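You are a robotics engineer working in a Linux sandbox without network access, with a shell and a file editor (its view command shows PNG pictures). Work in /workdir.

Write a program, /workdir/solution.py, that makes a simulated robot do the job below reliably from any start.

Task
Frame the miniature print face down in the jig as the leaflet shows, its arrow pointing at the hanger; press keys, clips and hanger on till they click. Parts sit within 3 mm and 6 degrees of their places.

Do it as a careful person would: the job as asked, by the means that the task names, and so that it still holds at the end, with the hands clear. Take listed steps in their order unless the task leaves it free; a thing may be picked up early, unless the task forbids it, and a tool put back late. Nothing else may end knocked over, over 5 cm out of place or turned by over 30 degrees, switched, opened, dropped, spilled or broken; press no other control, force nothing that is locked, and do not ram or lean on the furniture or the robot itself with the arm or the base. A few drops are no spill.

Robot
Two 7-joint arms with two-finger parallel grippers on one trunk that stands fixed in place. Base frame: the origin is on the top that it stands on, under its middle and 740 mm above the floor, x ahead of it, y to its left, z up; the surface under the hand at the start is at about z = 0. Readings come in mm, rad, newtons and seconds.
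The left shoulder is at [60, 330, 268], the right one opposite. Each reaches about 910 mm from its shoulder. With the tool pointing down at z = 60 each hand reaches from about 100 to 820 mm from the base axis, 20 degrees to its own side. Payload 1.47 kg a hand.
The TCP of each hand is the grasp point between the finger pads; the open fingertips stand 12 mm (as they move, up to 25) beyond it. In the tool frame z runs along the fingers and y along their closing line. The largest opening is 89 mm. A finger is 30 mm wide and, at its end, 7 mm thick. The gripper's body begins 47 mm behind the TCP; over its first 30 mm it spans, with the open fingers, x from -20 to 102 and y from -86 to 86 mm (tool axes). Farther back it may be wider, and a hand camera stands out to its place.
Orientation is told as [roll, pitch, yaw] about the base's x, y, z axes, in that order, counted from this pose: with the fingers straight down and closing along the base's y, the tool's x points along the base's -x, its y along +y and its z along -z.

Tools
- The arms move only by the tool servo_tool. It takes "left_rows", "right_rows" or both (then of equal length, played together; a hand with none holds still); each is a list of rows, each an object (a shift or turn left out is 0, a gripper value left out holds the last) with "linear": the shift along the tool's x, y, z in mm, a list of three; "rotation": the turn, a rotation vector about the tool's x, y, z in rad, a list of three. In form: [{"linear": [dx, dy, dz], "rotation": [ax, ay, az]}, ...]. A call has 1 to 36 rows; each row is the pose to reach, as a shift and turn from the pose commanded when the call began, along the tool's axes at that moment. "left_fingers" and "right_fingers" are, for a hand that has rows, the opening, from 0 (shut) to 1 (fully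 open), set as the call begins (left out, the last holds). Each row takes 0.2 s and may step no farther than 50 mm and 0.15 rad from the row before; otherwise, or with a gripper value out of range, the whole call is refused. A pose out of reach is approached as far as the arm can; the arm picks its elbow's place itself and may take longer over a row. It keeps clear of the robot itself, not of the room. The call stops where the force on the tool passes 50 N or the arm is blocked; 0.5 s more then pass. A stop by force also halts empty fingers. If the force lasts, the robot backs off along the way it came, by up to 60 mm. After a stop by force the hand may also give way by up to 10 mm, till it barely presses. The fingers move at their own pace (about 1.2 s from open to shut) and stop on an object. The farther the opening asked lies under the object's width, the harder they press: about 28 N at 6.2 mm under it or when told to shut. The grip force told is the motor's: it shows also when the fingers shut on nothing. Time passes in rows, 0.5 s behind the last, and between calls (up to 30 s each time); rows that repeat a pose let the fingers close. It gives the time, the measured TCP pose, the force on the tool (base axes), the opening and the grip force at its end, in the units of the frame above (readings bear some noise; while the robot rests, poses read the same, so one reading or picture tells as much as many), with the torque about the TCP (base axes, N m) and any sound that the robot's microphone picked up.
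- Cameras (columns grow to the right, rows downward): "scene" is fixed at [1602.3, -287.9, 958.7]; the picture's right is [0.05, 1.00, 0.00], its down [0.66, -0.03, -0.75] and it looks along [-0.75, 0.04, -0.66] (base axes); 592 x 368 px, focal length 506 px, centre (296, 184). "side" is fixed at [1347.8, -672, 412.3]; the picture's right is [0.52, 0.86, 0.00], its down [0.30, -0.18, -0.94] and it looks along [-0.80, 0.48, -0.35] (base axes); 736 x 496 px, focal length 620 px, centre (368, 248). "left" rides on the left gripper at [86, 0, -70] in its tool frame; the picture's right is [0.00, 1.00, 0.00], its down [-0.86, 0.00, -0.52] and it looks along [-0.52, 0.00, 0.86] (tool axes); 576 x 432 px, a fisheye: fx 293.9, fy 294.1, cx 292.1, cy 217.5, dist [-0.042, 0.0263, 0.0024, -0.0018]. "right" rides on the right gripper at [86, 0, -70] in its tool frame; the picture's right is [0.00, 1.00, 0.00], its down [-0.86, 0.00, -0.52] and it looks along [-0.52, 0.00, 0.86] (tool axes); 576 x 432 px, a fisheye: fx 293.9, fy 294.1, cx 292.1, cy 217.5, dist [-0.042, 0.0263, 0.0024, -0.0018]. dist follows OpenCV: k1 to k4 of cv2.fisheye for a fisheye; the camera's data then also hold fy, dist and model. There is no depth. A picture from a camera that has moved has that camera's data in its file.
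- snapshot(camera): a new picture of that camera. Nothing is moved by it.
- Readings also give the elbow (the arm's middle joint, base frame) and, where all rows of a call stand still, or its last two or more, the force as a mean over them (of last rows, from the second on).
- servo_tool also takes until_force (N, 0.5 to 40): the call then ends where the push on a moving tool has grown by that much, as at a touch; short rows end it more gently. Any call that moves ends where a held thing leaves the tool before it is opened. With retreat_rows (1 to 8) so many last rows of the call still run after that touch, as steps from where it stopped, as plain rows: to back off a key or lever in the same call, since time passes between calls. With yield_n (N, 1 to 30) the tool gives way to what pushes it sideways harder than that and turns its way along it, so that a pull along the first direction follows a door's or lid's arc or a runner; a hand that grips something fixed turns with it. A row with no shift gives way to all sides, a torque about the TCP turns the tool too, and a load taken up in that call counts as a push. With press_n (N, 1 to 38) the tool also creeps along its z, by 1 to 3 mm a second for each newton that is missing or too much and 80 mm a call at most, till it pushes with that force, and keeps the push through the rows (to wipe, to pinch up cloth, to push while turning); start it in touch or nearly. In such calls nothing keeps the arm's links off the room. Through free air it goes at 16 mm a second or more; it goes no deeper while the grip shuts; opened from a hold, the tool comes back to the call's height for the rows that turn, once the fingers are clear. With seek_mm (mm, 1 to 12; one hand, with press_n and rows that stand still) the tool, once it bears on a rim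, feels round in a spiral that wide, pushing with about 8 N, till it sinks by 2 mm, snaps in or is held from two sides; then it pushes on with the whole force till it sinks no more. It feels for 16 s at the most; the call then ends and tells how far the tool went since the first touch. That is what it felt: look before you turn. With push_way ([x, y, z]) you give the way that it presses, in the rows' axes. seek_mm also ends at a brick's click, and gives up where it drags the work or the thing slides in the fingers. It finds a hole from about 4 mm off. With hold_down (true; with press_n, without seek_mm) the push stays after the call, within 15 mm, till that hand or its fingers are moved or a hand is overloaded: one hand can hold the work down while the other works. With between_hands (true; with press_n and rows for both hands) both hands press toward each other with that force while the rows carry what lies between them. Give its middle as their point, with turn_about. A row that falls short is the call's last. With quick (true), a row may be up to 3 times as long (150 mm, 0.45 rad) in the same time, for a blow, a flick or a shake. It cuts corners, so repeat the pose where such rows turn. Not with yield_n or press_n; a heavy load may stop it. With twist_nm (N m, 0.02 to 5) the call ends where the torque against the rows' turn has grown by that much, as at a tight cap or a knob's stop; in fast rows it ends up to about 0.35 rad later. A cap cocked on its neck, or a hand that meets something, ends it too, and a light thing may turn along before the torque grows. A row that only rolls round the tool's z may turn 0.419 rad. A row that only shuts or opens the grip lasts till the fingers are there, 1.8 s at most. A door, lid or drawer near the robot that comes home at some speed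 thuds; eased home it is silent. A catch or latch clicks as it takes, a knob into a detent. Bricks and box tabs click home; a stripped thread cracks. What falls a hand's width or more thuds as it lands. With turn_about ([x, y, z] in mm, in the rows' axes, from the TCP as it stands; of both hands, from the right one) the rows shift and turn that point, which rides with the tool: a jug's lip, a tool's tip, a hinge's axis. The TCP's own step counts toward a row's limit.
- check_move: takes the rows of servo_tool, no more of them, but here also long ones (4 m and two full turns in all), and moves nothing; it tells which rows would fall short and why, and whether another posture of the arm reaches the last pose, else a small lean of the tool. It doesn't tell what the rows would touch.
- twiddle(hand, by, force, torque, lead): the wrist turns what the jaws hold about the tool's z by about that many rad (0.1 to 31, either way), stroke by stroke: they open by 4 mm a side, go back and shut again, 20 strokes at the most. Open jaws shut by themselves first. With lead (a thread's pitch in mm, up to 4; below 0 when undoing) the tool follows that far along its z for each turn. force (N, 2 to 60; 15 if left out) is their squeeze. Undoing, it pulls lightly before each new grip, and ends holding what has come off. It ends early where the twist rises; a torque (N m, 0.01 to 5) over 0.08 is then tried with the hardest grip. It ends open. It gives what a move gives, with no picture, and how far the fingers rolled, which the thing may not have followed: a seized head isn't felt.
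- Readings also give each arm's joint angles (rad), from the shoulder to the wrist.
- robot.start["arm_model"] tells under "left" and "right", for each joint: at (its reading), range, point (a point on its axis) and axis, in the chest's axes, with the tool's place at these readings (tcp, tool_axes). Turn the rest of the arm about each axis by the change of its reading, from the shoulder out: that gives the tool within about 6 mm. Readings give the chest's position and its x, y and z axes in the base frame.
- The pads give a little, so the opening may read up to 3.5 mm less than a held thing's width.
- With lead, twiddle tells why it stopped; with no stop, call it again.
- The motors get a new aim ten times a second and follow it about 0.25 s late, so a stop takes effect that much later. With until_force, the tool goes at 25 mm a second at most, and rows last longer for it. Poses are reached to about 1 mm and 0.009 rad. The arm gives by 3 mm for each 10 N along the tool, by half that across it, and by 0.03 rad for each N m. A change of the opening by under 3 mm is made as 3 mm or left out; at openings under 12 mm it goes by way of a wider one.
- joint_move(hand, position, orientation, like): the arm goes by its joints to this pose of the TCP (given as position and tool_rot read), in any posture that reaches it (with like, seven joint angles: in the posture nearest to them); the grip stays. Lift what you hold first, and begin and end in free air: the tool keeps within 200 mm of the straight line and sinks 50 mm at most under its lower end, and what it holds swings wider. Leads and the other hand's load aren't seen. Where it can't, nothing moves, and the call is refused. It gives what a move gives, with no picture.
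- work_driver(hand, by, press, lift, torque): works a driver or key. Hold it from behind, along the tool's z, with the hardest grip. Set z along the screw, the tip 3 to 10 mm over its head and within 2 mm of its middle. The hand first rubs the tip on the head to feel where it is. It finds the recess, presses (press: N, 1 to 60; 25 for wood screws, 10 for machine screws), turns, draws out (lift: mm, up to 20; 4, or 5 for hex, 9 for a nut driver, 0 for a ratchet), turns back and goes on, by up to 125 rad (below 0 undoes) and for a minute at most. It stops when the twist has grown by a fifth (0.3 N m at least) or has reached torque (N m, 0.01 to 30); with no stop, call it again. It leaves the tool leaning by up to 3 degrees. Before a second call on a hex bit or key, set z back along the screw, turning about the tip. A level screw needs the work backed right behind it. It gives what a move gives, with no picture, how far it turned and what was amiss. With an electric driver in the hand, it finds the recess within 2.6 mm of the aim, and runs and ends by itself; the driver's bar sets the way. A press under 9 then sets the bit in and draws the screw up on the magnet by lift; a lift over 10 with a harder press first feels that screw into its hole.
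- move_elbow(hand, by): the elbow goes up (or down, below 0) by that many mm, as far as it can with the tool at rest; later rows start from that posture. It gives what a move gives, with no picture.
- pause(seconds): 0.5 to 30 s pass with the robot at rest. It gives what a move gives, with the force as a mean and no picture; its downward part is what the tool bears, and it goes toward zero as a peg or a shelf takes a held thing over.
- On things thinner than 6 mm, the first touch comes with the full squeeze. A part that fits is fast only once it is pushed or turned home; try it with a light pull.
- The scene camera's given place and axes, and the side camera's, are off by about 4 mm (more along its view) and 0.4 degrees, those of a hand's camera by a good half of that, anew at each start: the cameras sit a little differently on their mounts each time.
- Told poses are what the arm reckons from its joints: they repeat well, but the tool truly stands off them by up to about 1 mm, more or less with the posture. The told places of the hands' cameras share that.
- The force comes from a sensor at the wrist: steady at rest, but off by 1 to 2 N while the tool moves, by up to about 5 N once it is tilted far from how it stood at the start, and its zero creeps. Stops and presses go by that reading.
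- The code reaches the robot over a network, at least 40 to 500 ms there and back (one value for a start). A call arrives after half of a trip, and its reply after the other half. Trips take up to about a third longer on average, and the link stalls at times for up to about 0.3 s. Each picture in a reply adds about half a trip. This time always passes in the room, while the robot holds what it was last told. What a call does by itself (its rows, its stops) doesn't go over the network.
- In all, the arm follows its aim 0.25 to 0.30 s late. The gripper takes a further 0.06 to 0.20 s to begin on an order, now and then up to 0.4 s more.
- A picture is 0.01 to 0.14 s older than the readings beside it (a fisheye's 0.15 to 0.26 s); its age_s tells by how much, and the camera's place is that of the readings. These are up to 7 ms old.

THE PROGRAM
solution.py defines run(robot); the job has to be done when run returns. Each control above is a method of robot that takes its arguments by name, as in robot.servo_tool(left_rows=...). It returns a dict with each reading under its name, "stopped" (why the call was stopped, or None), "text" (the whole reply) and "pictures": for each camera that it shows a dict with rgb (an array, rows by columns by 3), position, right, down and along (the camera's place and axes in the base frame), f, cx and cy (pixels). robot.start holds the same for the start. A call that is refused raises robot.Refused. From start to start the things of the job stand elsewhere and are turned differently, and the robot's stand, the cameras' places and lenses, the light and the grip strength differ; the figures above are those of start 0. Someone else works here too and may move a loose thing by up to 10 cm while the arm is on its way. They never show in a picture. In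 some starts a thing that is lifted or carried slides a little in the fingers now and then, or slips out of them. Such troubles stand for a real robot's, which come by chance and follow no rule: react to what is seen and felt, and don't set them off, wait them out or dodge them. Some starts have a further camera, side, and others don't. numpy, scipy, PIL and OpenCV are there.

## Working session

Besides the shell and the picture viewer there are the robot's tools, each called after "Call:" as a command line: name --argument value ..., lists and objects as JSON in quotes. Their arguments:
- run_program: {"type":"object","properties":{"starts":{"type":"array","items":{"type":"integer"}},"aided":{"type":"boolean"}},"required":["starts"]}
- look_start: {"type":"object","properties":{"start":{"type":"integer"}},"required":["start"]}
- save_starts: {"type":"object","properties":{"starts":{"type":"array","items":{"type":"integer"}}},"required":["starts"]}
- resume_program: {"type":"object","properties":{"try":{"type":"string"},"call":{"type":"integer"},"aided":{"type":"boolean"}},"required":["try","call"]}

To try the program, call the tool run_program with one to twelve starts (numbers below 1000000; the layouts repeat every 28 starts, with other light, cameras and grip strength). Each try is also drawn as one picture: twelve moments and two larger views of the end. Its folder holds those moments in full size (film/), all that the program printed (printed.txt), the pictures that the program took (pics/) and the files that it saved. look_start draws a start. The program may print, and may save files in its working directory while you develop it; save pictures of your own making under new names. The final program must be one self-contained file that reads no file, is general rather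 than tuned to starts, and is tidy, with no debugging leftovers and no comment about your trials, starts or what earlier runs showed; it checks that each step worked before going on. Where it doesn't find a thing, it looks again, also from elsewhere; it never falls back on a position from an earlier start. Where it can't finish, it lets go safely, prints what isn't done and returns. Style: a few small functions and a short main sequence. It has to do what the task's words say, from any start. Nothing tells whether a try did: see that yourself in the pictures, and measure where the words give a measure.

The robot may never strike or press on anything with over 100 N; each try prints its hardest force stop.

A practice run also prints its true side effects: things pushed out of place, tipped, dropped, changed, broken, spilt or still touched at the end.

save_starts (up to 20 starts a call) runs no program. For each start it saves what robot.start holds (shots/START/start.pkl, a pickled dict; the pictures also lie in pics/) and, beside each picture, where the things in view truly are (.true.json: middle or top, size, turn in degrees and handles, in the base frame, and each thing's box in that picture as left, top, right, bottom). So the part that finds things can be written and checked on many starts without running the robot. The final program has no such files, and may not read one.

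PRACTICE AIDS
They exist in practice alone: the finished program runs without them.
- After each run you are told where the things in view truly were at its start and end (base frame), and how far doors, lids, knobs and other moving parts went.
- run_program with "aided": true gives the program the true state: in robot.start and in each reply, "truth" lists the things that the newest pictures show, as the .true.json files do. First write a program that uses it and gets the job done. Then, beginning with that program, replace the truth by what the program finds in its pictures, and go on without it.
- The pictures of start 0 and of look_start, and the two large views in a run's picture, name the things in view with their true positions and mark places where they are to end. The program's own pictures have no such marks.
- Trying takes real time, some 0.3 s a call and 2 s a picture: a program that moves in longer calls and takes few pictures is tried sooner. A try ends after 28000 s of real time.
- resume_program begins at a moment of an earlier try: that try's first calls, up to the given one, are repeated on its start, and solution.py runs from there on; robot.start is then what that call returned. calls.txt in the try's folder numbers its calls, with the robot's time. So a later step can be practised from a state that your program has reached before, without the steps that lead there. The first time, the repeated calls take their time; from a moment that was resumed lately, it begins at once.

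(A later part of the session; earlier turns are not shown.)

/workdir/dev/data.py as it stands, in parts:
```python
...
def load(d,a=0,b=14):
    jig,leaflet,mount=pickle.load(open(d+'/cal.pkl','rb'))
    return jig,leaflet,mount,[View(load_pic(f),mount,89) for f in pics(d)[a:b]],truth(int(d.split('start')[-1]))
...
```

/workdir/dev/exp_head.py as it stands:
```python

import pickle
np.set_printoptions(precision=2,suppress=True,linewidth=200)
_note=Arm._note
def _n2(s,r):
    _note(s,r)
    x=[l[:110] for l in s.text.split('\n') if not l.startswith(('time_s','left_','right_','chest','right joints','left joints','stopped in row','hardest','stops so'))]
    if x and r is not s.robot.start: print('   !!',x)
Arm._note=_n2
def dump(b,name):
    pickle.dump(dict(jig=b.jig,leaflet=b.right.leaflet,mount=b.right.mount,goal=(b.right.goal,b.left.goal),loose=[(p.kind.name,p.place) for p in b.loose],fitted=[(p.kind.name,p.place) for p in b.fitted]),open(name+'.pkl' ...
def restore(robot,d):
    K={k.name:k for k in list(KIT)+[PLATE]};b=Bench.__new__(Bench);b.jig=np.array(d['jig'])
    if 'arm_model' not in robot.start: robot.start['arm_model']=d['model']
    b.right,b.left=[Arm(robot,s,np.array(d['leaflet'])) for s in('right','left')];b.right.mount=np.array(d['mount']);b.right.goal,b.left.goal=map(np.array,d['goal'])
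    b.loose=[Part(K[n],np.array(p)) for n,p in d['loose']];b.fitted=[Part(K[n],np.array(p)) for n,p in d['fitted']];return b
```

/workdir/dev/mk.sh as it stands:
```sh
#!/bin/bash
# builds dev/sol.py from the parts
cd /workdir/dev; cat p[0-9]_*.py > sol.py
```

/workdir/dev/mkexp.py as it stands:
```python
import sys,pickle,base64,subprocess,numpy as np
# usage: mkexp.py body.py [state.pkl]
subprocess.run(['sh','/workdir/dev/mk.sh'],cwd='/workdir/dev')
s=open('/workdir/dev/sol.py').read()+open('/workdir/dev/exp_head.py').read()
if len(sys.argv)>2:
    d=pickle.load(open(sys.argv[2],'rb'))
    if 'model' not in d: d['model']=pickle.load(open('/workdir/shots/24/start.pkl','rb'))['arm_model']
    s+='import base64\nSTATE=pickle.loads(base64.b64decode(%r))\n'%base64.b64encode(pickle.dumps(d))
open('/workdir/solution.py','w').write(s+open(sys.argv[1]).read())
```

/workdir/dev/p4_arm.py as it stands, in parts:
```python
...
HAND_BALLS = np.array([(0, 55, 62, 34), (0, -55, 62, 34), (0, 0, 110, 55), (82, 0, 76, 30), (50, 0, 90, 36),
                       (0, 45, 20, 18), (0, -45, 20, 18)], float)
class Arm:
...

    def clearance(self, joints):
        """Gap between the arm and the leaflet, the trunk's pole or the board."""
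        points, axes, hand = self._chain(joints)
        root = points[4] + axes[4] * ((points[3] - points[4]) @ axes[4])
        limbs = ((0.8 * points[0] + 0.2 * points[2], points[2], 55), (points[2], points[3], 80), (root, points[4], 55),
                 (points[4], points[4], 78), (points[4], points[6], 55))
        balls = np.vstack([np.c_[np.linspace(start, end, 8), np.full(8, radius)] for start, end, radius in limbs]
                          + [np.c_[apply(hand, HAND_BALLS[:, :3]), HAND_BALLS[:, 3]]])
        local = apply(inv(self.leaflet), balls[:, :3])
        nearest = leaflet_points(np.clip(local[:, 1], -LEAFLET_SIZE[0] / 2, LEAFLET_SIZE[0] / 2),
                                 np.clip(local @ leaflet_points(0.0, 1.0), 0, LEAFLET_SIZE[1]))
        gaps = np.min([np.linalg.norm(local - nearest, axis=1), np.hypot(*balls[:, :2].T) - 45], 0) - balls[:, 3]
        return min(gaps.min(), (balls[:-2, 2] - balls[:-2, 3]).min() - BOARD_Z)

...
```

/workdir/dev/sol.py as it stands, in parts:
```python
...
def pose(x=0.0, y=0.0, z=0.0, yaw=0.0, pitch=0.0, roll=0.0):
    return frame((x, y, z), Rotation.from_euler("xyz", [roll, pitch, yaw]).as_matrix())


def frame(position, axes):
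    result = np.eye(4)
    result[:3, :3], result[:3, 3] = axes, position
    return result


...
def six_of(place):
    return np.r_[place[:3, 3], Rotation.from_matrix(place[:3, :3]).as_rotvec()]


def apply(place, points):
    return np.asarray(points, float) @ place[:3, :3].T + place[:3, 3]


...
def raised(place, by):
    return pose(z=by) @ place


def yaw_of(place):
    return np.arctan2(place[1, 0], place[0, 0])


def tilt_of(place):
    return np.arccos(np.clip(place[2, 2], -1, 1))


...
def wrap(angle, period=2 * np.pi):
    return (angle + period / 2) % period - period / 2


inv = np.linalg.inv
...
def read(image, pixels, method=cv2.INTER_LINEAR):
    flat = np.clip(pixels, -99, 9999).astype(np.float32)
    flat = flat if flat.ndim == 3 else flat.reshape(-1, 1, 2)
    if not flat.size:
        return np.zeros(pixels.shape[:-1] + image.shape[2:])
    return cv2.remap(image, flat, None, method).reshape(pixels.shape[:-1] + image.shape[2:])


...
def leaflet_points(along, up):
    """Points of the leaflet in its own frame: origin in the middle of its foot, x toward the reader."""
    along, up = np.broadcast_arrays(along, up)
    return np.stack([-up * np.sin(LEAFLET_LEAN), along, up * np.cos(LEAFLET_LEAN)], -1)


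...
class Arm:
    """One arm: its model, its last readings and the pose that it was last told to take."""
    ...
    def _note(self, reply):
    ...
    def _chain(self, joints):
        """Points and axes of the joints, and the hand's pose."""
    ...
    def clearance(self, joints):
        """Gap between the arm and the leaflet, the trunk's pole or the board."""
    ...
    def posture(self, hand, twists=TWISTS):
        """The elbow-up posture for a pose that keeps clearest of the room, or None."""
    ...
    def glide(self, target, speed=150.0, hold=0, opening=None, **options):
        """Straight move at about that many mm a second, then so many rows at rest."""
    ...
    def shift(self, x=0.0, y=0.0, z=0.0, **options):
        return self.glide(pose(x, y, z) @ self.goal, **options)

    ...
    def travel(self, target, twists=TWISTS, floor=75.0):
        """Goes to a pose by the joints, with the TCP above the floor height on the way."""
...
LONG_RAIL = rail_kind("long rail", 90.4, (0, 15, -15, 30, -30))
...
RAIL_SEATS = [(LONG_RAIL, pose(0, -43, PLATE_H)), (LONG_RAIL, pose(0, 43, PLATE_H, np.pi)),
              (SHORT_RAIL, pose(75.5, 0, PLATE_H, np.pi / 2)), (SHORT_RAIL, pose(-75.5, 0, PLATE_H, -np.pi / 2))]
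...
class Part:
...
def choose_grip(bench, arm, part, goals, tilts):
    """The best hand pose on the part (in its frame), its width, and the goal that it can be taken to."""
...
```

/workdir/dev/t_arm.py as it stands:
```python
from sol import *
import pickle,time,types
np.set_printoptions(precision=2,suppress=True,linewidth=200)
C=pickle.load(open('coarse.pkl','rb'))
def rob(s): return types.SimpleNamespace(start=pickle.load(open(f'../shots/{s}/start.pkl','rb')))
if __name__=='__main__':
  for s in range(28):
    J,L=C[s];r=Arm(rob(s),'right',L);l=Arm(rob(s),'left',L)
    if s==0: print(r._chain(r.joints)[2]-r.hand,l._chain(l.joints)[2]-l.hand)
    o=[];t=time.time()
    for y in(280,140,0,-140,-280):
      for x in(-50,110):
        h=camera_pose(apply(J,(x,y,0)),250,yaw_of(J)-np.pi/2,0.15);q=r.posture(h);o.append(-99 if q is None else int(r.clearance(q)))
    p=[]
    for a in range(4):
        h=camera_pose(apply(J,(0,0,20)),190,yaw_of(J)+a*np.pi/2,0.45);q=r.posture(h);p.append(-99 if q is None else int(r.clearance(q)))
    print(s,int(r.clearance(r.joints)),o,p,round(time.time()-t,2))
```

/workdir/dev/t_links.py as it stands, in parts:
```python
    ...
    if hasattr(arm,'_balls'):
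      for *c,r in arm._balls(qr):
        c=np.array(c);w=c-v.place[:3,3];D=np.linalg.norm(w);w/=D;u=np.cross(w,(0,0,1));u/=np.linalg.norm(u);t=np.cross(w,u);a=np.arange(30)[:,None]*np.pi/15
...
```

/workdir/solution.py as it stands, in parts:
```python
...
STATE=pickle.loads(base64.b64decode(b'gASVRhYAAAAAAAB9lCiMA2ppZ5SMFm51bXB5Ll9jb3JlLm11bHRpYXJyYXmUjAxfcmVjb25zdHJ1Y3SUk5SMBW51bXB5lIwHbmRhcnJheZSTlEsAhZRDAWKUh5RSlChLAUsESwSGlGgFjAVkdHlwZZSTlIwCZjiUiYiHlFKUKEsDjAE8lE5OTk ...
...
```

View /tmp/a.png

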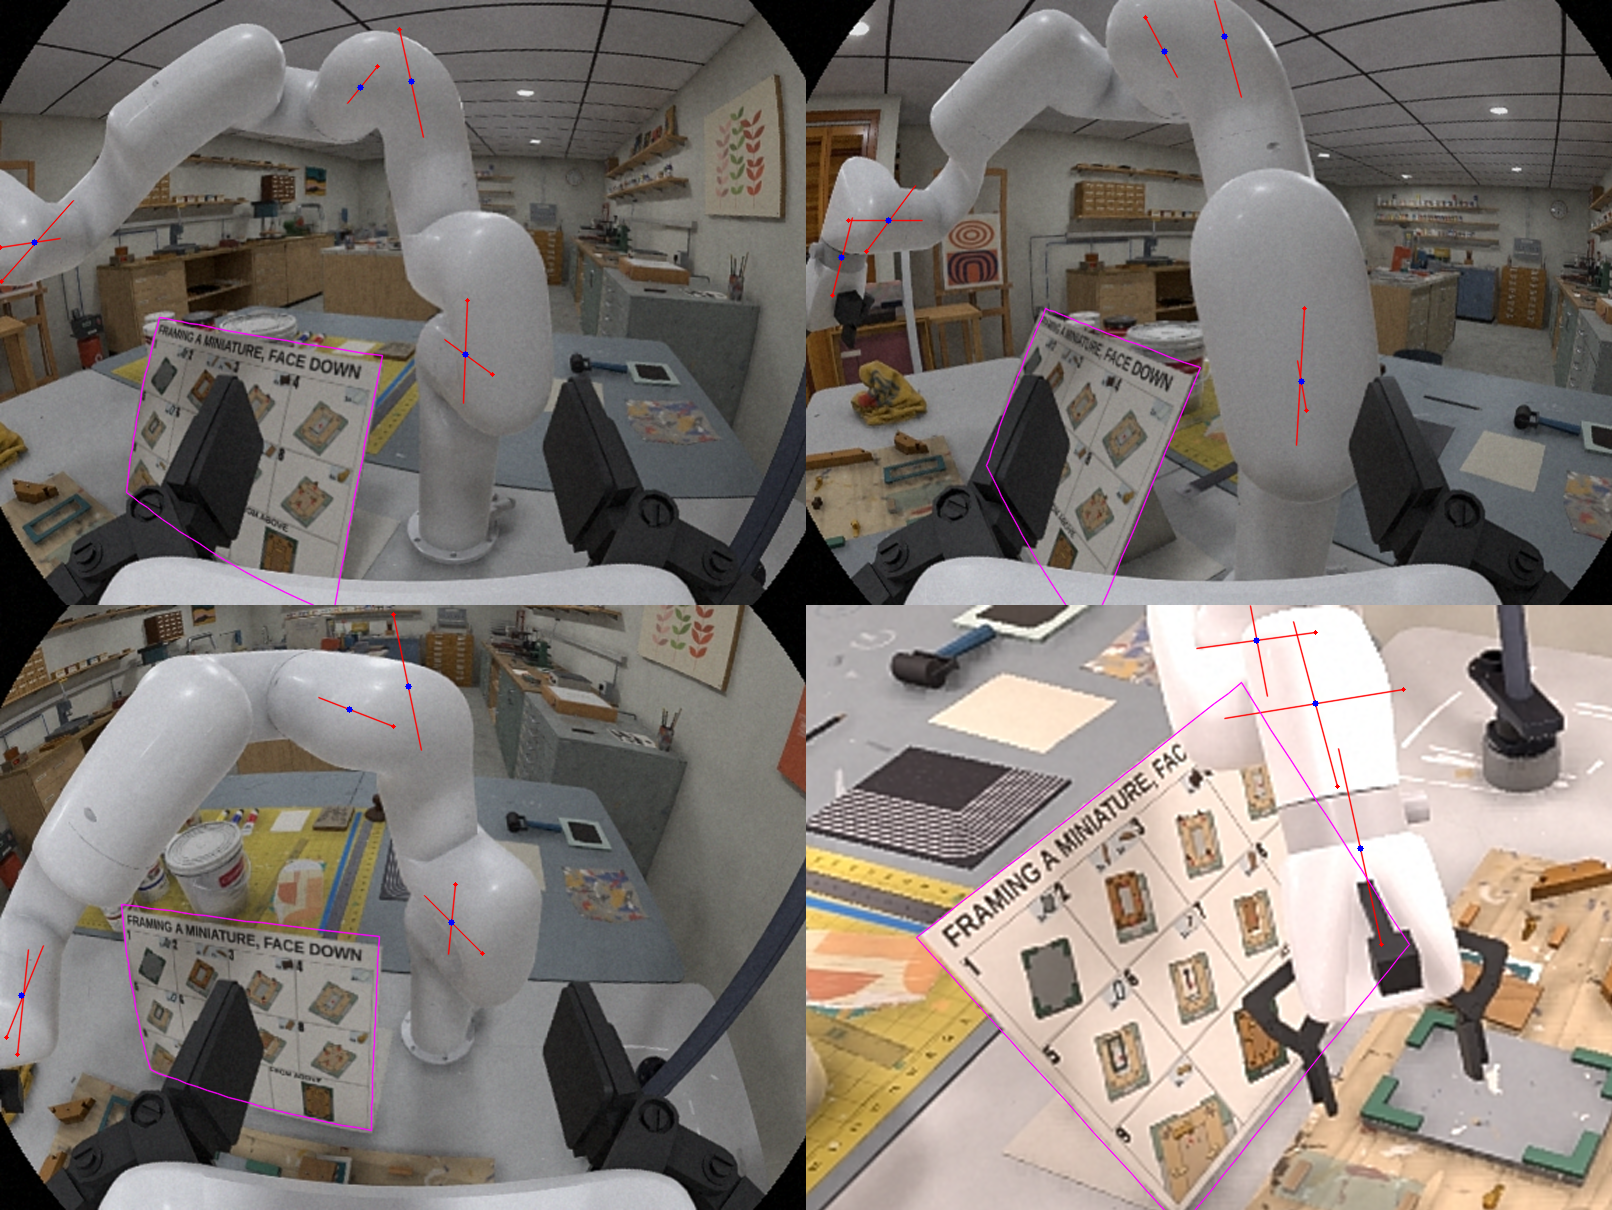

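```bash
cd /workdir/dev; cat > /tmp/t.py <<'E'
import sys;sys.path.insert(0,'/workdir/dev')
from t_arm import *
exec(open('exp_head.py').read())
d=pickle.load(open('../runs/009_start13/s0.pkl','rb'));b=restore(rob(13),d);arm=b.right
p=b.loose[0];b.fitted.append(Part(LONG_RAIL,b.jig@RAIL_SEATS[0][1]))
(hold,w,goal),c=choose_grip(b,arm,p,[b.jig@RAIL_SEATS[1][1]],(0,.25,.5,.7));print(c,tilt_of(hold))
for up in (42,24,0):
  h=raised(p.place@hold,up);q=arm.posture(h);print(h[:3,3],q,arm.clearance(q))
h=raised(p.place@hold,42)
for tw in np.arange(-1.6,1.7,.4):
  q=arm.posture(h,(tw,))
  if q is not None:
    P,A,_=arm._chain(q);c=apply(arm.leaflet,leaflet_points(210.,310.));r=c-P[0];n=np.cross(A[1],A[2])
    print(round(tw,1),q,round(arm.clearance(q)),'corner in link2 (side,along,front)',r@A[1],r@A[2],r@n)
E
python3 /tmp/t.py; grep -n "leant" ../runs/009_start13/printed.txt | cut -c1-250;  tail -12 ../runs/009_start13/calls.txt
```

```text
21.460193575538383 0.7000000000000001
[ 838.27 -452.66   86.88] [ 0.05  1.23 -0.8   0.9   1.54  1.14 -1.56] -3.7888001980141723
[ 838.27 -452.66   68.88] [ 0.05  1.27 -0.8   0.89  1.56  1.12 -1.57] -5.349403987656409
[ 838.27 -452.66   44.88] [ 0.04  1.31 -0.8   0.88  1.6   1.11 -1.59] -7.650483938845959
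-1.6 [ 0.19  1.58 -1.6   0.94  2.29  1.49 -1.45] -4 corner in link2 (side,along,front) -52.267583455489714 73.90535103333045 -1.2981208540498916
-1.2 [ 0.15  1.39 -1.2   0.91  1.9   1.32 -1.53] -1 corner in link2 (side,along,front) -49.20092644458922 74.7699517772482 13.574904844155432
-0.8 [ 0.05  1.23 -0.8   0.9   1.54  1.14 -1.56] -4 corner in link2 (side,along,front) -41.10234944619517 76.30144151476158 26.156689400609224
-0.4 [-0.1   1.14 -0.4   0.91  1.18  0.97 -1.53] -7 corner in link2 (side,along,front) -28.847226883622124 78.06551506332073 35.62330739387639
-0.0 [-0.28  1.1  -0.    0.94  0.8   0.83 -1.44] -11 corner in link2 (side,along,front) -13.056587589155573 79.89400279629702 40.5194218845001
0.4 [-0.48  1.12  0.4   0.98  0.36  0.73 -1.28] -15 corner in link2 (side,along,front) 4.899374033179016 81.7267365093971 38.6274243065436
0.8 [-0.66  1.24  0.8   0.98 -0.18  0.71 -1.04] -19 corner in link2 (side,along,front) 21.546245590823805 83.32336507892646 28.07779541282889
43:   !! ['the right upper arm leant on something, up to 38 N', 'hardest press of base, trunk or arm so far: 38 N']
44:   !! ["right joints allow a turn about the tool's z of: [4.538, -1.396]", 'the right upper arm leant on something, up to 36 N', 'hardest press of base, trunk or arm so far: 38 N']
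46:   !! ["right joints allow a turn about the tool's z of: [4.538, -1.396]", 'the right upper arm leant on something, up to 48 N', 'hardest press of base, trunk or arm so far: 48 N']
47:   !! ["right joints allow a turn about the tool's z of: [4.538, -1.396]", 'the right upper arm leant on something, up to 55 N', 'hardest press of base, trunk or arm so far: 55 N', 'stops so far: 1', 'stopped in row 3 (right hand): the arm was blo
48:   !! ["right joints allow a turn about the tool's z of: [4.538, -1.396]", 'the right upper arm leant on something, up to 50 N', 'hardest press of base, trunk or arm so far: 55 N', 'stops so far: 1']
50:   !! ["right joints allow a turn about the tool's z of: [4.538, -1.571]", 'the right upper arm leant on something, up to 47 N', 'hardest press of base, trunk or arm so far: 55 N', 'stops so far: 1']
66 106.2 s servo_tool
67 107.6 s servo_tool
68 110.4 s servo_tool
69 110.7 s snapshot
70 115.7 s joint_move
71 117.7 s servo_tool
72 118.0 s snapshot
73 120.0 s servo_tool
74 121.3 s servo_tool
75 121.6 s snapshot
76 124.0 s servo_tool
77 125.3 s servo_tool
```

```bash
cd /workdir/dev; python3 - <<'E'
s=open('p4_arm.py').read()
a=s.index('    def clearance(self, joints):');b=s.index('        local = apply(inv(self.leaflet)')
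s=s[:a]+'''    def _balls(self, joints):
        """Balls (middle, radius) that enclose the arm and the hand."""
        (shoulder, _, bend, elbow, wrist, _, flange), (_, side, upper, hinge, fore, across, _), hand = self._chain(joints)
        root = wrist + fore * ((elbow - wrist) @ fore)
        limbs = ((shoulder + 75 * side, shoulder + 65 * side + 85 * upper, 58), (shoulder + 60 * upper, shoulder + 130 * upper, 57),
                 (shoulder + 130 * upper, bend - 20 * upper, 52), (elbow + 15 * hinge, elbow - 70 * hinge, 55),
                 (elbow - 70 * hinge, root + 50 * fore, 55), (root + 50 * fore, wrist, 52),
                 (wrist + 55 * across, wrist - 55 * across, 48), (wrist, flange, 55))
        return np.vstack([np.c_[np.linspace(start, end, 8), np.full(8, radius)] for start, end, radius in limbs]
                         + [np.c_[apply(hand, HAND_BALLS[:, :3]), HAND_BALLS[:, 3]]])

    def clearance(self, joints):
        """Gap between the arm and the leaflet, the trunk's pole or the board."""
        balls = self._balls(joints)
'''+s[b:]
open('p4_arm.py','w').write(s)
E
./mk.sh; sed -i 's/for \*c,r in arm._balls(qr):/for *c,r in arm._balls(qr)[[i for i in range(64) if i%8 in (0,4,7)]+list(range(64,71))]:/' t_links.py; python3 t_links.py >/dev/null
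```

```text
(no output)
```

View /tmp/a.png

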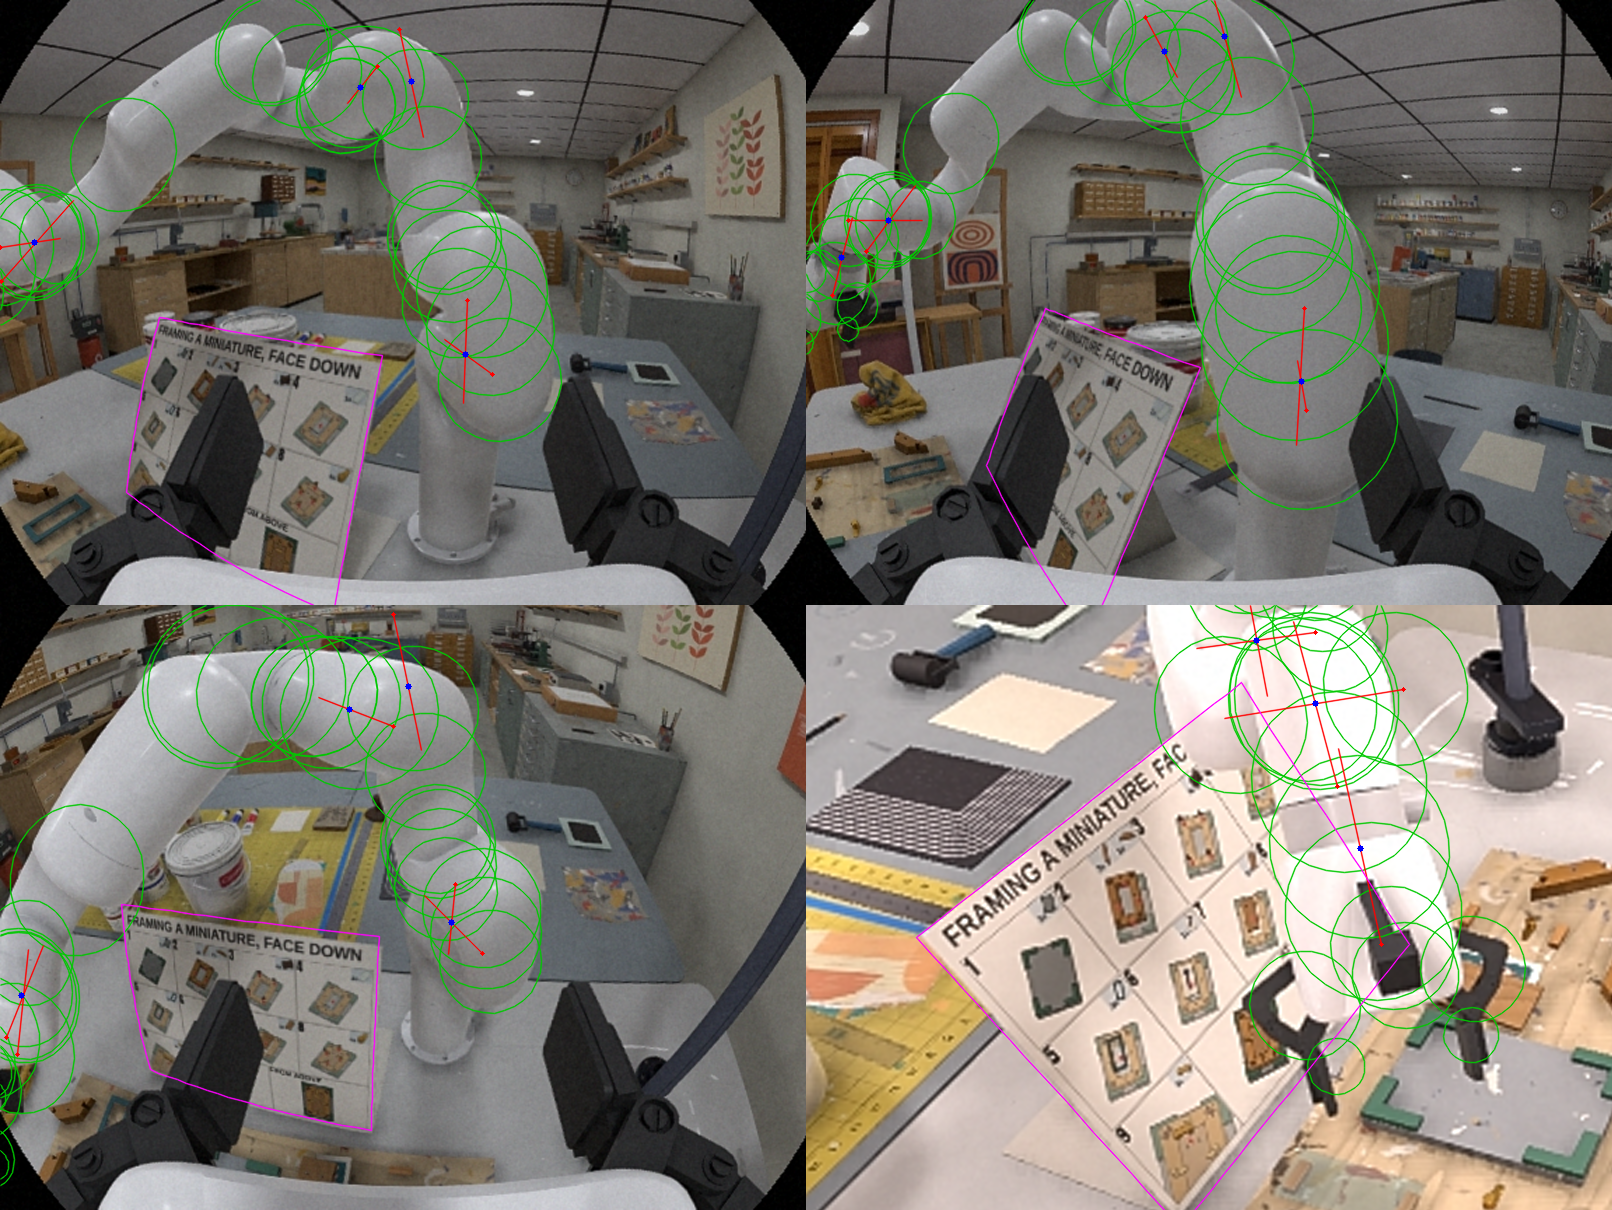

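```bash
cd /workdir/dev; cat data.py; cat > t_far.py <<'E'
from t_arm import *
import json,glob
def truth(s):
    T={}
    for f in glob.glob(f'../shots/{s}/pics/*.true.json'):
        j=json.load(open(f))
        for t in (j['things'] if isinstance(j,dict) else j): T[(t['name'],tuple(t['middle']))]=t
    return list(T.values())
if __name__=='__main__':
  for s in range(28):
    J,L=C[s];r=Arm(rob(s),'right',L);o=[]
    for t in truth(s):
        p=np.array(t['middle'],float);d=p[:2]-r.shoulder[:2];D=np.hypot(*d)
        best=[]
        for tilt in (0,.25,.5,.7,.9):
            h=pose(p[0],p[1],12,np.arctan2(d[1],d[0]))@pose(pitch=-tilt)@pose(12*(tilt>0),0,25);c=-99,0
            for tw in (0,-.5,-1,-1.5,.5,1):
                q=r.posture(h,(tw,))
                if q is not None: c=max(c,(int(r.clearance(q)),tw))
            best.append(c)
            if c[0]>=15: break
        if best[0][0]<15:
            k=max(range(len(best)),key=lambda i:best[i]);o.append('%s%d:%d(t%d,%.1f)'%(t['name'].split()[-1][0],D,best[k][0],k,best[k][1]))
    print(s,apply(L,leaflet_points(210.,310.))[:2].round(),' '.join(o))
E
python3 -c "
import json;print(str(json.load(open('../shots/0/pics/000_scene.true.json')))[:600])"; python3 t_far.py
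```

```text
from sol import *
from lib import load_pic,save
import pickle,glob,json,time
np.set_printoptions(precision=2,suppress=True,linewidth=200)
def pics(d,cam='right'):
    return [f for f in sorted(glob.glob(d+'/pics/*_%s.png'%cam),key=lambda f:int(f.split('/')[-1].split('_')[0])) if '/000_' not in f]
def truth(s):
    T={}
    for f in glob.glob(f'/workdir/shots/{s%28}/pics/*.true.json'):
        for t in json.load(open(f))['things']: T[(t['name'],tuple(t['centre']))]=t
    return list(T.values())
def load(d,a=0,b=14):
    jig,leaflet,mount=pickle.load(open(d+'/cal.pkl','rb'))
    return jig,leaflet,mount,[View(load_pic(f),mount,89) for f in pics(d)[a:b]],truth(int(d.split('start')[-1]))
RUNS=sorted(glob.glob('/workdir/runs/008_*'))
{'time_s': 0.0, 'things': [{'name': 'short frame rail', 'centre': [723.0, -551.0, 21.0], 'size': [116.0, 35.0, 24.0], 'yaw': 32.0, 'tilt': 0, 'foot_top_z': [9.0, 33.0], 'box': [159, 223, 186, 256]}, {'name': 'long frame rail', 'centre': [737.0, -387.0, 21.0], 'size': [181.0, 35.0, 24.0], 'yaw': 135.0, 'tilt': 0, 'foot_top_z': [9.0, 33.0], 'box': [217, 219, 271, 265]}, {'name': 'short frame rail', 'centre': [229.0, -56.0, 21.0], 'size': [116.0, 35.0, 24.0], 'yaw': 86.0, 'tilt': 0, 'foot_top_z': [9.0, 33.0], 'box': [328, 114, 364, 124]}, {'name': 'long frame rail', 'centre': [537.0, -100.0, 21.0Traceback (most recent call last):
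  File "/workdir/dev/t_far.py", line 12, in <module>
    for t in truth(s):
             ~~~~~^^^
  File "/workdir/dev/t_far.py", line 7, in truth
    for t in (j['things'] if isinstance(j,dict) else j): T[(t['name'],tuple(t['middle']))]=t
                                                                            ~^^^^^^^^^^
KeyError: 'middle'
```

```bash
cd /workdir/dev; sed -i "s/t\['middle'\]/t['centre']/g" t_far.py; python3 t_far.py
```

```text
0 [ 194. -425.] k781:51(t2,-0.5) c723:56(t1,0.0) c838:43(t3,-0.5)
1 [ 162. -375.] r689:29(t1,-1.5) c766:19(t1,-1.5)
2 [ 127. -366.] r711:16(t3,-1.5) r731:18(t2,-1.5) m608:22(t1,-1.5) k704:23(t1,-1.5) k837:6(t4,-1.5)
3 [ 172. -414.] r732:53(t1,-1.5) k822:36(t2,-0.5) c738:56(t1,-0.5)
4 [ 163. -355.] r701:19(t2,-1.5) k755:32(t2,-1.5) k762:22(t3,-1.5) c790:19(t2,-1.5)
5 [ 140. -345.] r725:7(t4,-1.5) r679:18(t2,-1.5) m608:19(t2,-1.5) k681:22(t2,-1.5) c735:20(t3,-1.5)
6 [ 149. -378.] c728:26(t2,-1.5) c820:28(t3,-1.5)
7 [ 101. -407.] c754:32(t1,-1.0) c818:29(t2,-1.0)
8 [ 168. -407.] r722:49(t1,-1.5) r805:48(t2,-1.5) c749:56(t1,-1.0)
9 [ 202. -379.] k792:39(t2,-1.5) k760:36(t1,-1.5)
10 [ 105. -445.] c822:51(t2,-0.5)
11 [ 152. -341.] r728:12(t4,-1.5) r679:23(t2,-1.5) m608:19(t1,0.0)
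12 [ 125. -387.] r701:23(t1,-1.0) k800:24(t2,-1.0)
13 [ 143. -367.] r707:18(t2,-1.5) r794:17(t3,-1.5) k757:28(t2,-1.5) c748:26(t2,-1.5)
14 [ 181. -367.] k819:36(t3,-1.5) k729:21(t1,-1.5)
15 [ 167. -400.] k801:44(t2,-1.5)
16 [ 171. -367.] r695:19(t1,0.0) r748:34(t2,-1.5) k722:45(t1,-1.5) c825:20(t3,-1.5)
17 [ 146. -362.] r693:16(t2,-1.5) r679:24(t1,-1.5) k700:28(t1,-1.5) k750:25(t2,-1.5)
18 [ 140. -379.] r676:22(t1,-1.5) k760:18(t1,-1.5) k709:22(t1,-1.5)
19 [ 146. -343.] r696:14(t4,-1.5) r692:17(t2,-1.5) m608:15(t1,0.0) k708:24(t2,-1.5) c830:-3(t4,-1.5)
20 [ 151. -374.] r717:27(t2,-1.5) k766:23(t2,-1.5)
21 [ 129. -394.] r761:27(t1,-1.0) c711:30(t1,-1.5) c717:40(t1,-1.5)
22 [ 213. -402.] c770:33(t1,0.0)
23 [ 222. -407.] r771:51(t2,-0.5)
24 [ 153. -420.] k777:51(t2,-0.5) k783:51(t2,-0.5) c820:49(t2,-1.0)
25 [ 107. -445.] k783:51(t2,0.0)
26 [ 118. -407.] 
27 [ 159. -339.] r719:18(t4,-1.5) r679:15(t1,-1.5) k746:21(t2,-1.5) c650:18(t1,0.0) c746:23(t3,-1.5)
```

```bash
cd /workdir/dev
python3 - <<'E'
from t_far import *
for t in truth(24): print(t['name'],t['size'],t['foot_top_z'],[k for k in t if k not in('name','size','centre','yaw','tilt','foot_top_z','box')])
for s in range(28):
    J,L=C[s];o=[]
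    for t in truth(s):
        if t['name'].split()[-1] in('pane','mat','print','board'):
            p=apply(inv(J),t['centre']);o.append('%s(%d,%d,%d y%d t%d)'%(t['name'].split()[-1][:2],*p,np.degrees(wrap(np.radians(t['yaw'])-yaw_of(J)-np.pi/2,np.pi)),t['tilt']))
    print(s,J[:2,3].round(),round(np.degrees(yaw_of(J))),*sorted(o))
E
```

```text
short frame rail [116.0, 35.0, 24.0] [9.0, 33.0] []
long frame rail [181.0, 35.0, 24.0] [9.0, 33.0] []
short frame rail [116.0, 35.0, 24.0] [9.0, 33.0] []
long frame rail [181.0, 35.0, 24.0] [9.0, 33.0] []
clear pane [55.0, 120.0, 2.0] [17.0, 19.0] []
window mat [55.0, 120.0, 2.0] [17.0, 19.0] []
miniature print [55.0, 120.0, 2.0] [17.0, 19.0] []
backing board [55.0, 120.0, 12.0] [17.0, 29.0] []
butterfly key [22.0, 22.0, 14.0] [9.0, 23.0] []
butterfly key [22.0, 22.0, 14.0] [9.0, 23.0] []
butterfly key [22.0, 22.0, 14.0] [9.0, 23.0] []
butterfly key [22.0, 22.0, 14.0] [9.0, 23.0] []
brass clip [12.0, 31.0, 12.0] [9.0, 21.0] []
brass clip [12.0, 31.0, 12.0] [9.0, 21.0] []
brass clip [12.0, 31.0, 12.0] [9.0, 21.0] []
brass clip [12.0, 31.0, 12.0] [9.0, 21.0] []
0 [ 528. -264.] 45 bo(-36,200,15 y33 t1) ma(-75,-244,8 y0 t0) pa(-75,-149,8 y0 t0) pr(-76,149,9 y0 t1)
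1 [ 532. -261.] 45 bo(-79,217,11 y80 t5) ma(-80,-244,9 y0 t0) pa(-80,-149,9 y0 t0) pr(-81,149,10 y0 t5)
2 [ 527. -264.] 45 bo(-75,243,14 y0 t0) ma(-75,-245,8 y0 t0) pa(-75,-150,8 y0 t0) pr(-75,148,9 y0 t0)
3 [ 526. -258.] 45 bo(-75,205,14 y62 t1) ma(-80,-249,9 y0 t0) pa(-79,-155,9 y0 t0) pr(-78,144,8 y0 t1)
4 [ 527. -260.] 45 bo(-50,210,14 y-66 t7) ma(-78,-247,9 y0 t0) pa(-78,-153,9 y0 t0) pr(-77,146,9 y0 t0)
5 [ 531. -264.] 45 bo(-82,219,14 y34 t17) ma(-78,-242,8 y0 t0) pa(-78,-147,8 y0 t0) pr(-79,151,9 y0 t0)
6 [ 529. -262.] 45 bo(-50,157,16 y-3 t0) ma(-79,-245,9 y0 t0) pa(-78,-150,9 y0 t0) pr(-77,149,9 y0 t0)
7 [ 488. -291.] 45 bo(-70,206,11 y10 t9) ma(-79,-254,9 y0 t0) pa(-78,-159,9 y0 t0) pr(-78,139,8 y1 t0)
8 [ 530. -260.] 45 bo(162,361,11 y-4 t18) ma(-81,-245,9 y0 t0) pa(-81,-151,9 y0 t0) pr(-80,148,8 y0 t0)
9 [ 526. -265.] 45 bo(-33,171,15 y63 t2) ma(-74,-245,9 y0 t0) pa(-74,-150,9 y0 t0) pr(-74,149,9 y0 t2)
10 [ 497. -300.] 45 bo(76,268,6 y-7 t0) ma(-78,-242,8 y0 t0) pa(-78,-146,8 y0 t0) pr(-79,153,9 y0 t0)
11 [ 528. -266.] 45 bo(-75,189,13 y76 t7) ma(-74,-243,8 y0 t0) pa(-74,-148,8 y0 t0) pr(-74,150,10 y0 t7)
12 [ 495. -227.] 45 bo(-41,213,11 y-10 t11) ma(-79,-244,8 y0 t0) pa(-79,-150,8 y0 t0) pr(-80,150,9 y0 t0)
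13 [ 526. -265.] 45 bo(-66,123,13 y-4 t15) ma(-73,-245,9 y0 t0) pa(-74,-150,9 y0 t0) pr(-76,148,12 y0 t15)
14 [ 532. -261.] 45 bo(-99,166,15 y-87 t0) ma(-80,-244,9 y0 t0) pa(-80,-149,9 y0 t0) pr(-80,150,8 y0 t0)
15 [ 530. -261.] 45 bo(-72,190,12 y-49 t7) ma(-79,-245,8 y0 t0) pa(-79,-150,8 y0 t0) pr(-80,149,10 y0 t7)
16 [ 529. -258.] 45 bo(-56,169,14 y-61 t8) ma(-80,-248,9 y0 t0) pa(-81,-153,9 y0 t0) pr(-81,146,10 y0 t8)
17 [ 529. -259.] 45 bo(-45,250,12 y-8 t6) ma(-80,-247,9 y0 t0) pa(-80,-153,9 y0 t0) pr(-81,146,8 y0 t0)
18 [ 529. -264.] 45 bo(-59,160,16 y-72 t0) ma(-77,-243,8 y0 t0) pa(-77,-148,8 y0 t0) pr(-76,151,9 y0 t0)
19 [ 532. -262.] 45 bo(-80,246,14 y0 t0) ma(-80,-243,8 y0 t0) pa(-80,-148,9 y0 t0) pr(-80,151,9 y0 t0)
20 [ 529. -264.] 45 bo(-41,155,16 y-17 t0) ma(-78,-243,8 y0 t0) pa(-77,-148,9 y0 t0) pr(-77,150,9 y0 t0)
21 [ 531. -265.] 45 bo(-37,269,12 y46 t14) ma(-77,-241,8 y0 t0) pa(-77,-146,8 y0 t0) pr(-78,153,8 y0 t0)
22 [ 531. -261.] 45 bo(-55,212,14 y61 t1) ma(-80,-244,9 y0 t0) pa(-80,-149,9 y0 t0) pr(-80,150,8 y0 t1)
23 [ 529. -261.] 45 bo(101,301,11 y45 t5) ma(-79,-245,9 y0 t0) pa(-79,-150,9 y0 t0) pr(-78,148,8 y0 t0)
24 [ 531. -261.] 45 bo(-79,244,14 y0 t0) ma(-80,-244,9 y0 t0) pa(-80,-149,9 y0 t0) pr(-79,149,9 y0 t0)
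25 [ 492. -300.] 45 bo(-67,199,14 y36 t1) ma(-74,-245,9 y0 t0) pa(-76,-150,9 y0 t0) pr(-76,150,8 y0 t1)
26 [ 458. -265.] 45 bo(-81,219,11 y-3 t12) ma(-78,-242,9 y0 t0) pa(-77,-147,9 y0 t0) pr(-75,151,8 y0 t0)
27 [ 529. -264.] 45 bo(-77,245,14 y0 t0) ma(-76,-243,8 y0 t0) pa(-76,-148,8 y0 t0) pr(-77,150,9 y0 t0)
```

```bash
cd /workdir/dev; cat > /tmp/e.py <<'E'
def run(robot):
    b=restore(robot,STATE);arm=b.right
    P=pose(500.3,-280.2,95.4,-0.7)
    arm.travel(P)
    def miss(T): return six_of(inv(frame(T[:3,3],np.eye(3)))@frame(arm.hand[:3,3],arm.hand[:3,:3]@T[:3,:3].T))*[1,1,1,57.3,57.3,57.3]
    def jm(T):
        a=Rotation.from_matrix((T@pose(yaw=np.pi))[:3,:3]).as_euler("xyz")
        arm._note(robot.joint_move(hand='right',position=list(T[:3,3]),orientation=list(a),like=list(arm.joints)));arm.goal=T
    for mode in ('glide','joint','jointdirect'):
      for k in range(10):
        T=pose(.23*k,.17*k,.13*k)@P@pose(yaw=.002*k)
        via=pose(4,4,6)@T@pose(yaw=.03)
        if mode=='glide': arm.glide(via);arm.glide(T,hold=2)
        elif mode=='joint': jm(via);jm(T)
        else: jm(pose(.6*(k%2))@T);T=arm.goal
        m=miss(T);s=arm.hand[:3,3].copy()
        if mode!='jointdirect':
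            arm.shift(z=-15,speed=20,until_force=5,hold=1);m2=miss(arm.goal)
        print(mode,k,s,m,m2 if mode!='jointdirect' else '')
    print(arm.text)
E
python3 mkexp.py /tmp/e.py ../runs/009_start24/s1.pkl
```

```text
(no output)
```

Call:
resume_program --try "009_start24" --call 141

```text
start 24: the program ran to its end; ended at 285 s after 71 calls; force stops 0; side effects: none; picture: runs/014_start24/film.png
truly, at the start (base frame, mm): short frame rail middle [698.0, -557.0, 21.0], turned -135.0 degrees; long frame rail middle [737.0, -387.0, 21.0], turned 135.0 degrees; short frame rail middle [208.0, -70.0, 21.0], turned -124.0 degrees; long frame rail middle [405.0, -55.0, 21.0], turned 135.0 degrees; clear pane middle [580.0, -424.0, 18.0], turned 135.0 degrees; window mat middle [647.0, -491.0, 18.0], turned 135.0 degrees; miniature print middle [368.0, -212.0, 18.0], turned 135.0 degrees; backing board middle [301.0, -145.0, 23.0], turned 135.0 degrees; butterfly key middle [836.0, -383.0, 16.0], turned -41.0 degrees; butterfly key middle [844.0, -325.0, 16.0], turned -21.0 degrees; butterfly key middle [690.0, -201.0, 16.0], turned 58.0 degrees; butterfly key middle [629.0, -150.0, 16.0], turned 121.0 degrees; brass clip middle [535.0, -101.0, 15.0], turned 70.0 degrees; brass clip middle [878.0, -396.0, 15.0], turned -88.0 degrees; brass clip middle [583.0, -116.0, 15.0], turned -94.0 degrees; brass clip middle [304.0, -32.0, 15.0], turned 12.0 degrees
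truly, at the end (base frame, mm): short frame rail middle [582.0, -210.0, 35.0], turned 135.0 degrees; long frame rail middle [502.0, -233.0, 35.0], turned -135.0 degrees; short frame rail middle [479.0, -313.0, 35.0], turned -45.0 degrees; long frame rail middle [560.0, -290.0, 35.0], turned 45.0 degrees; clear pane middle [580.0, -424.0, 18.0], turned 135.0 degrees; window mat middle [647.0, -491.0, 18.0], turned 135.0 degrees; miniature print middle [368.0, -212.0, 18.0], turned 135.0 degrees; backing board middle [301.0, -145.0, 23.0], turned 135.0 degrees; butterfly key middle [836.0, -383.0, 16.0], turned -41.0 degrees; butterfly key middle [844.0, -325.0, 16.0], turned -21.0 degrees; butterfly key middle [690.0, -201.0, 16.0], turned 58.0 degrees; butterfly key middle [629.0, -150.0, 16.0], turned 121.0 degrees; brass clip middle [535.0, -101.0, 15.0], turned 70.0 degrees; brass clip middle [878.0, -396.0, 15.0], turned -88.0 degrees; brass clip middle [583.0, -116.0, 15.0], turned -94.0 degrees; brass clip middle [304.0, -32.0, 15.0], turned 12.0 degrees
  0.1  -0.1   0.    0.   -0.09] [-0.2   0.    0.2   0.07  0.09  0.02]
joint 1 [ 500.2 -280.3   95.6] [-0.33 -0.27  0.07  0.07  0.09  0.2 ] [ 0.07  0.03 -0.03  0.    0.    0.2 ]
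joint 2 [ 500.6 -279.8   95.2] [-0.16  0.06 -0.46  0.07  0.09 -0.09] [-0.16  0.06  0.04  0.07  0.09 -0.09]
joint 3 [ 500.9 -279.9   96.1] [-0.09 -0.21  0.31 -0.01  0.16  0.14] [-0.19 -0.21  0.01  0.02  0.21  0.14]
joint 4 [ 501.  -279.8   96.3] [-0.22 -0.28  0.38  0.    0.    0.02] [ 0.28 -0.18  0.08  0.    0.    0.02]
joint 5 [ 501.2 -279.4   95.8] [-0.25 -0.05 -0.25  0.04  0.04 -0.03] [-0.35  0.05 -0.25  0.04  0.04 -0.03]
joint 6 [ 501.3 -279.2   96.1] [-0.38 -0.02 -0.08  0.02  0.21  0.02] [-0.08  0.08  0.02 -0.02  0.24  0.02]
joint 7 [ 501.8 -278.8   96. ] [-0.11  0.21 -0.31  0.02 -0.16  0.08] [-0.21  0.41 -0.01  0.02 -0.16  0.08]
joint 8 [ 501.8 -279.3   96.7] [-0.34 -0.46  0.26  0.    0.   -0.03] [ 0.16  0.14 -0.14  0.    0.    0.08]
joint 9 [ 502.5 -278.7   96.6] [ 0.13 -0.03  0.03  0.    0.   -0.21] [-0.27  0.17 -0.07 -0.13  0.03 -0.15]
jointdirect 0 [ 500.4 -280.8   95.4] [ 0.1  -0.6   0.   -0.09  0.07 -0.21] 
jointdirect 1 [ 501.4 -279.3   95.4] [ 0.27  0.73 -0.13 -0.09  0.07 -0.21] 
jointdirect 2 [ 500.4 -279.6   95.3] [-0.36  0.26 -0.36 -0.09  0.07  0.2 ] 
jointdirect 3 [ 501.4 -279.8   96.1] [-0.19 -0.11  0.31 -0.09  0.07  0.08] 
jointdirect 4 [ 501.4 -279.8   96. ] [ 0.18 -0.28  0.08 -0.09  0.07 -0.03] 
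jointdirect 5 [ 502.3 -279.6   96.1] [ 0.25 -0.25  0.05 -0.09  0.07 -0.15] 
jointdirect 6 [ 501.3 -279.5   96.1] [-0.38 -0.32 -0.08 -0.09  0.07 -0.26] 
jointdirect 7 [ 502.3 -278.5   96.1] [-0.21  0.51 -0.21 -0.09  0.07  0.08] 
jointdirect 8 [ 502.3 -278.7   96.1] [ 0.16  0.14 -0.34 -0.09  0.07 -0.03] 
jointdirect 9 [ 502.3 -278.7   96.1] [-0.67 -0.03 -0.47 -0.09  0.07 -0.15] 
time_s: 285.1
left_position: [351.0, 329.2, 330.0]
left_tool_rot: [-0.002, 0.0, 1.253]
left_contact_force: [0.3, -0.3, 0.1]
left_moment: [0.05, 0.04, -0.01]
left_gripper_width: 88.9
left_finger_force: 0.0
left_joint angles: [0.028, -0.644, -0.017, 2.316, -0.01, 1.468, -1.873]
left_elbow: [-73.9, 335.0, 534.1]
right_position: [502.3, -278.7, 96.1]
right_tool_rot: [0.002, 0.0, 2.457]
right_contact_force: [-0.6, 0.1, 0.0]
right_moment: [0.0, -0.09, 0.0]
right_gripper_width: 88.4
right_finger_force: 0.1
right_joint angles: [0.124, 0.122, -0.007, 2.311, 0.0, 0.71, 0.799]
right_elbow: [146.7, -319.8, 552.0]
chest position: [0.0, 0.0, 267.8]
chest axes: [[1.0, 0.0, 0.0], [0.0, 1.0, 0.0], [0.0, 0.0, 1.0]]
```

```bash
cd /workdir; head -22 runs/014_start24/printed.txt | cut -c1-200
```

```text
glide 0 [ 500.4 -280.4   95. ] [ 0.1  -0.2  -0.4   0.09 -0.07  0.14] [-0.1   0.2  -0.1   0.09 -0.07  0.14]
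glide 1 [ 500.3 -280.2   95.9] [-0.23 -0.17  0.37  0.09 -0.07  0.02] [ 0.17  0.13  0.17  0.09 -0.07  0.02]
glide 2 [ 500.7 -279.9   95.7] [-0.06 -0.04  0.04  0.1  -0.23  0.08] [-0.86 -0.04  0.14  0.1  -0.23  0.08]
glide 3 [ 500.8 -279.6   96.2] [-0.19  0.09  0.41  0.12  0.05  0.14] [ 0.21 -0.01  0.21  0.12  0.05  0.14]
glide 4 [ 500.8 -279.9   95.4] [-0.42 -0.38 -0.52  0.07  0.09  0.08] [-0.02 -0.08 -0.22  0.07  0.09  0.08]
glide 5 [ 501.4 -279.3   96.1] [-0.05  0.05  0.05  0.04  0.04  0.02] [-0.05  0.15 -0.05  0.04  0.04  0.02]
glide 6 [ 501.4 -279.1   95.7] [-0.28  0.08 -0.48  0.09 -0.07 -0.09] [ 0.02  0.08 -0.28  0.09 -0.07 -0.09]
glide 7 [ 501.8 -279.    96.2] [-0.11  0.01 -0.11  0.07  0.09 -0.09] [-0.01  0.41 -0.11  0.07  0.09 -0.09]
glide 8 [ 502.3 -279.    95.8] [ 0.16 -0.16 -0.64  0.09 -0.07  0.08] [-0.14  0.04 -0.34  0.09 -0.07  0.08]
glide 9 [ 502.1 -278.5   96.5] [-0.27  0.17 -0.07  0.09 -0.07  0.08] [-0.37  0.27 -0.77  0.09 -0.07  0.08]
joint 0 [ 500.8 -280.1   95.3] [ 0.5   0.1  -0.1   0.    0.   -0.09] [-0.2   0.    0.2   0.07  0.09  0.02]
joint 1 [ 500.2 -280.3   95.6] [-0.33 -0.27  0.07  0.07  0.09  0.2 ] [ 0.07  0.03 -0.03  0.    0.    0.2 ]
joint 2 [ 500.6 -279.8   95.2] [-0.16  0.06 -0.46  0.07  0.09 -0.09] [-0.16  0.06  0.04  0.07  0.09 -0.09]
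joint 3 [ 500.9 -279.9   96.1] [-0.09 -0.21  0.31 -0.01  0.16  0.14] [-0.19 -0.21  0.01  0.02  0.21  0.14]
joint 4 [ 501.  -279.8   96.3] [-0.22 -0.28  0.38  0.    0.    0.02] [ 0.28 -0.18  0.08  0.    0.    0.02]
joint 5 [ 501.2 -279.4   95.8] [-0.25 -0.05 -0.25  0.04  0.04 -0.03] [-0.35  0.05 -0.25  0.04  0.04 -0.03]
joint 6 [ 501.3 -279.2   96.1] [-0.38 -0.02 -0.08  0.02  0.21  0.02] [-0.08  0.08  0.02 -0.02  0.24  0.02]
joint 7 [ 501.8 -278.8   96. ] [-0.11  0.21 -0.31  0.02 -0.16  0.08] [-0.21  0.41 -0.01  0.02 -0.16  0.08]
joint 8 [ 501.8 -279.3   96.7] [-0.34 -0.46  0.26  0.    0.   -0.03] [ 0.16  0.14 -0.14  0.    0.    0.08]
joint 9 [ 502.5 -278.7   96.6] [ 0.13 -0.03  0.03  0.    0.   -0.21] [-0.27  0.17 -0.07 -0.13  0.03 -0.15]
jointdirect 0 [ 500.4 -280.8   95.4] [ 0.1  -0.6   0.   -0.09  0.07 -0.21] 
jointdirect 1 [ 501.4 -279.3   95.4] [ 0.27  0.73 -0.13 -0.09  0.07 -0.21] 
```

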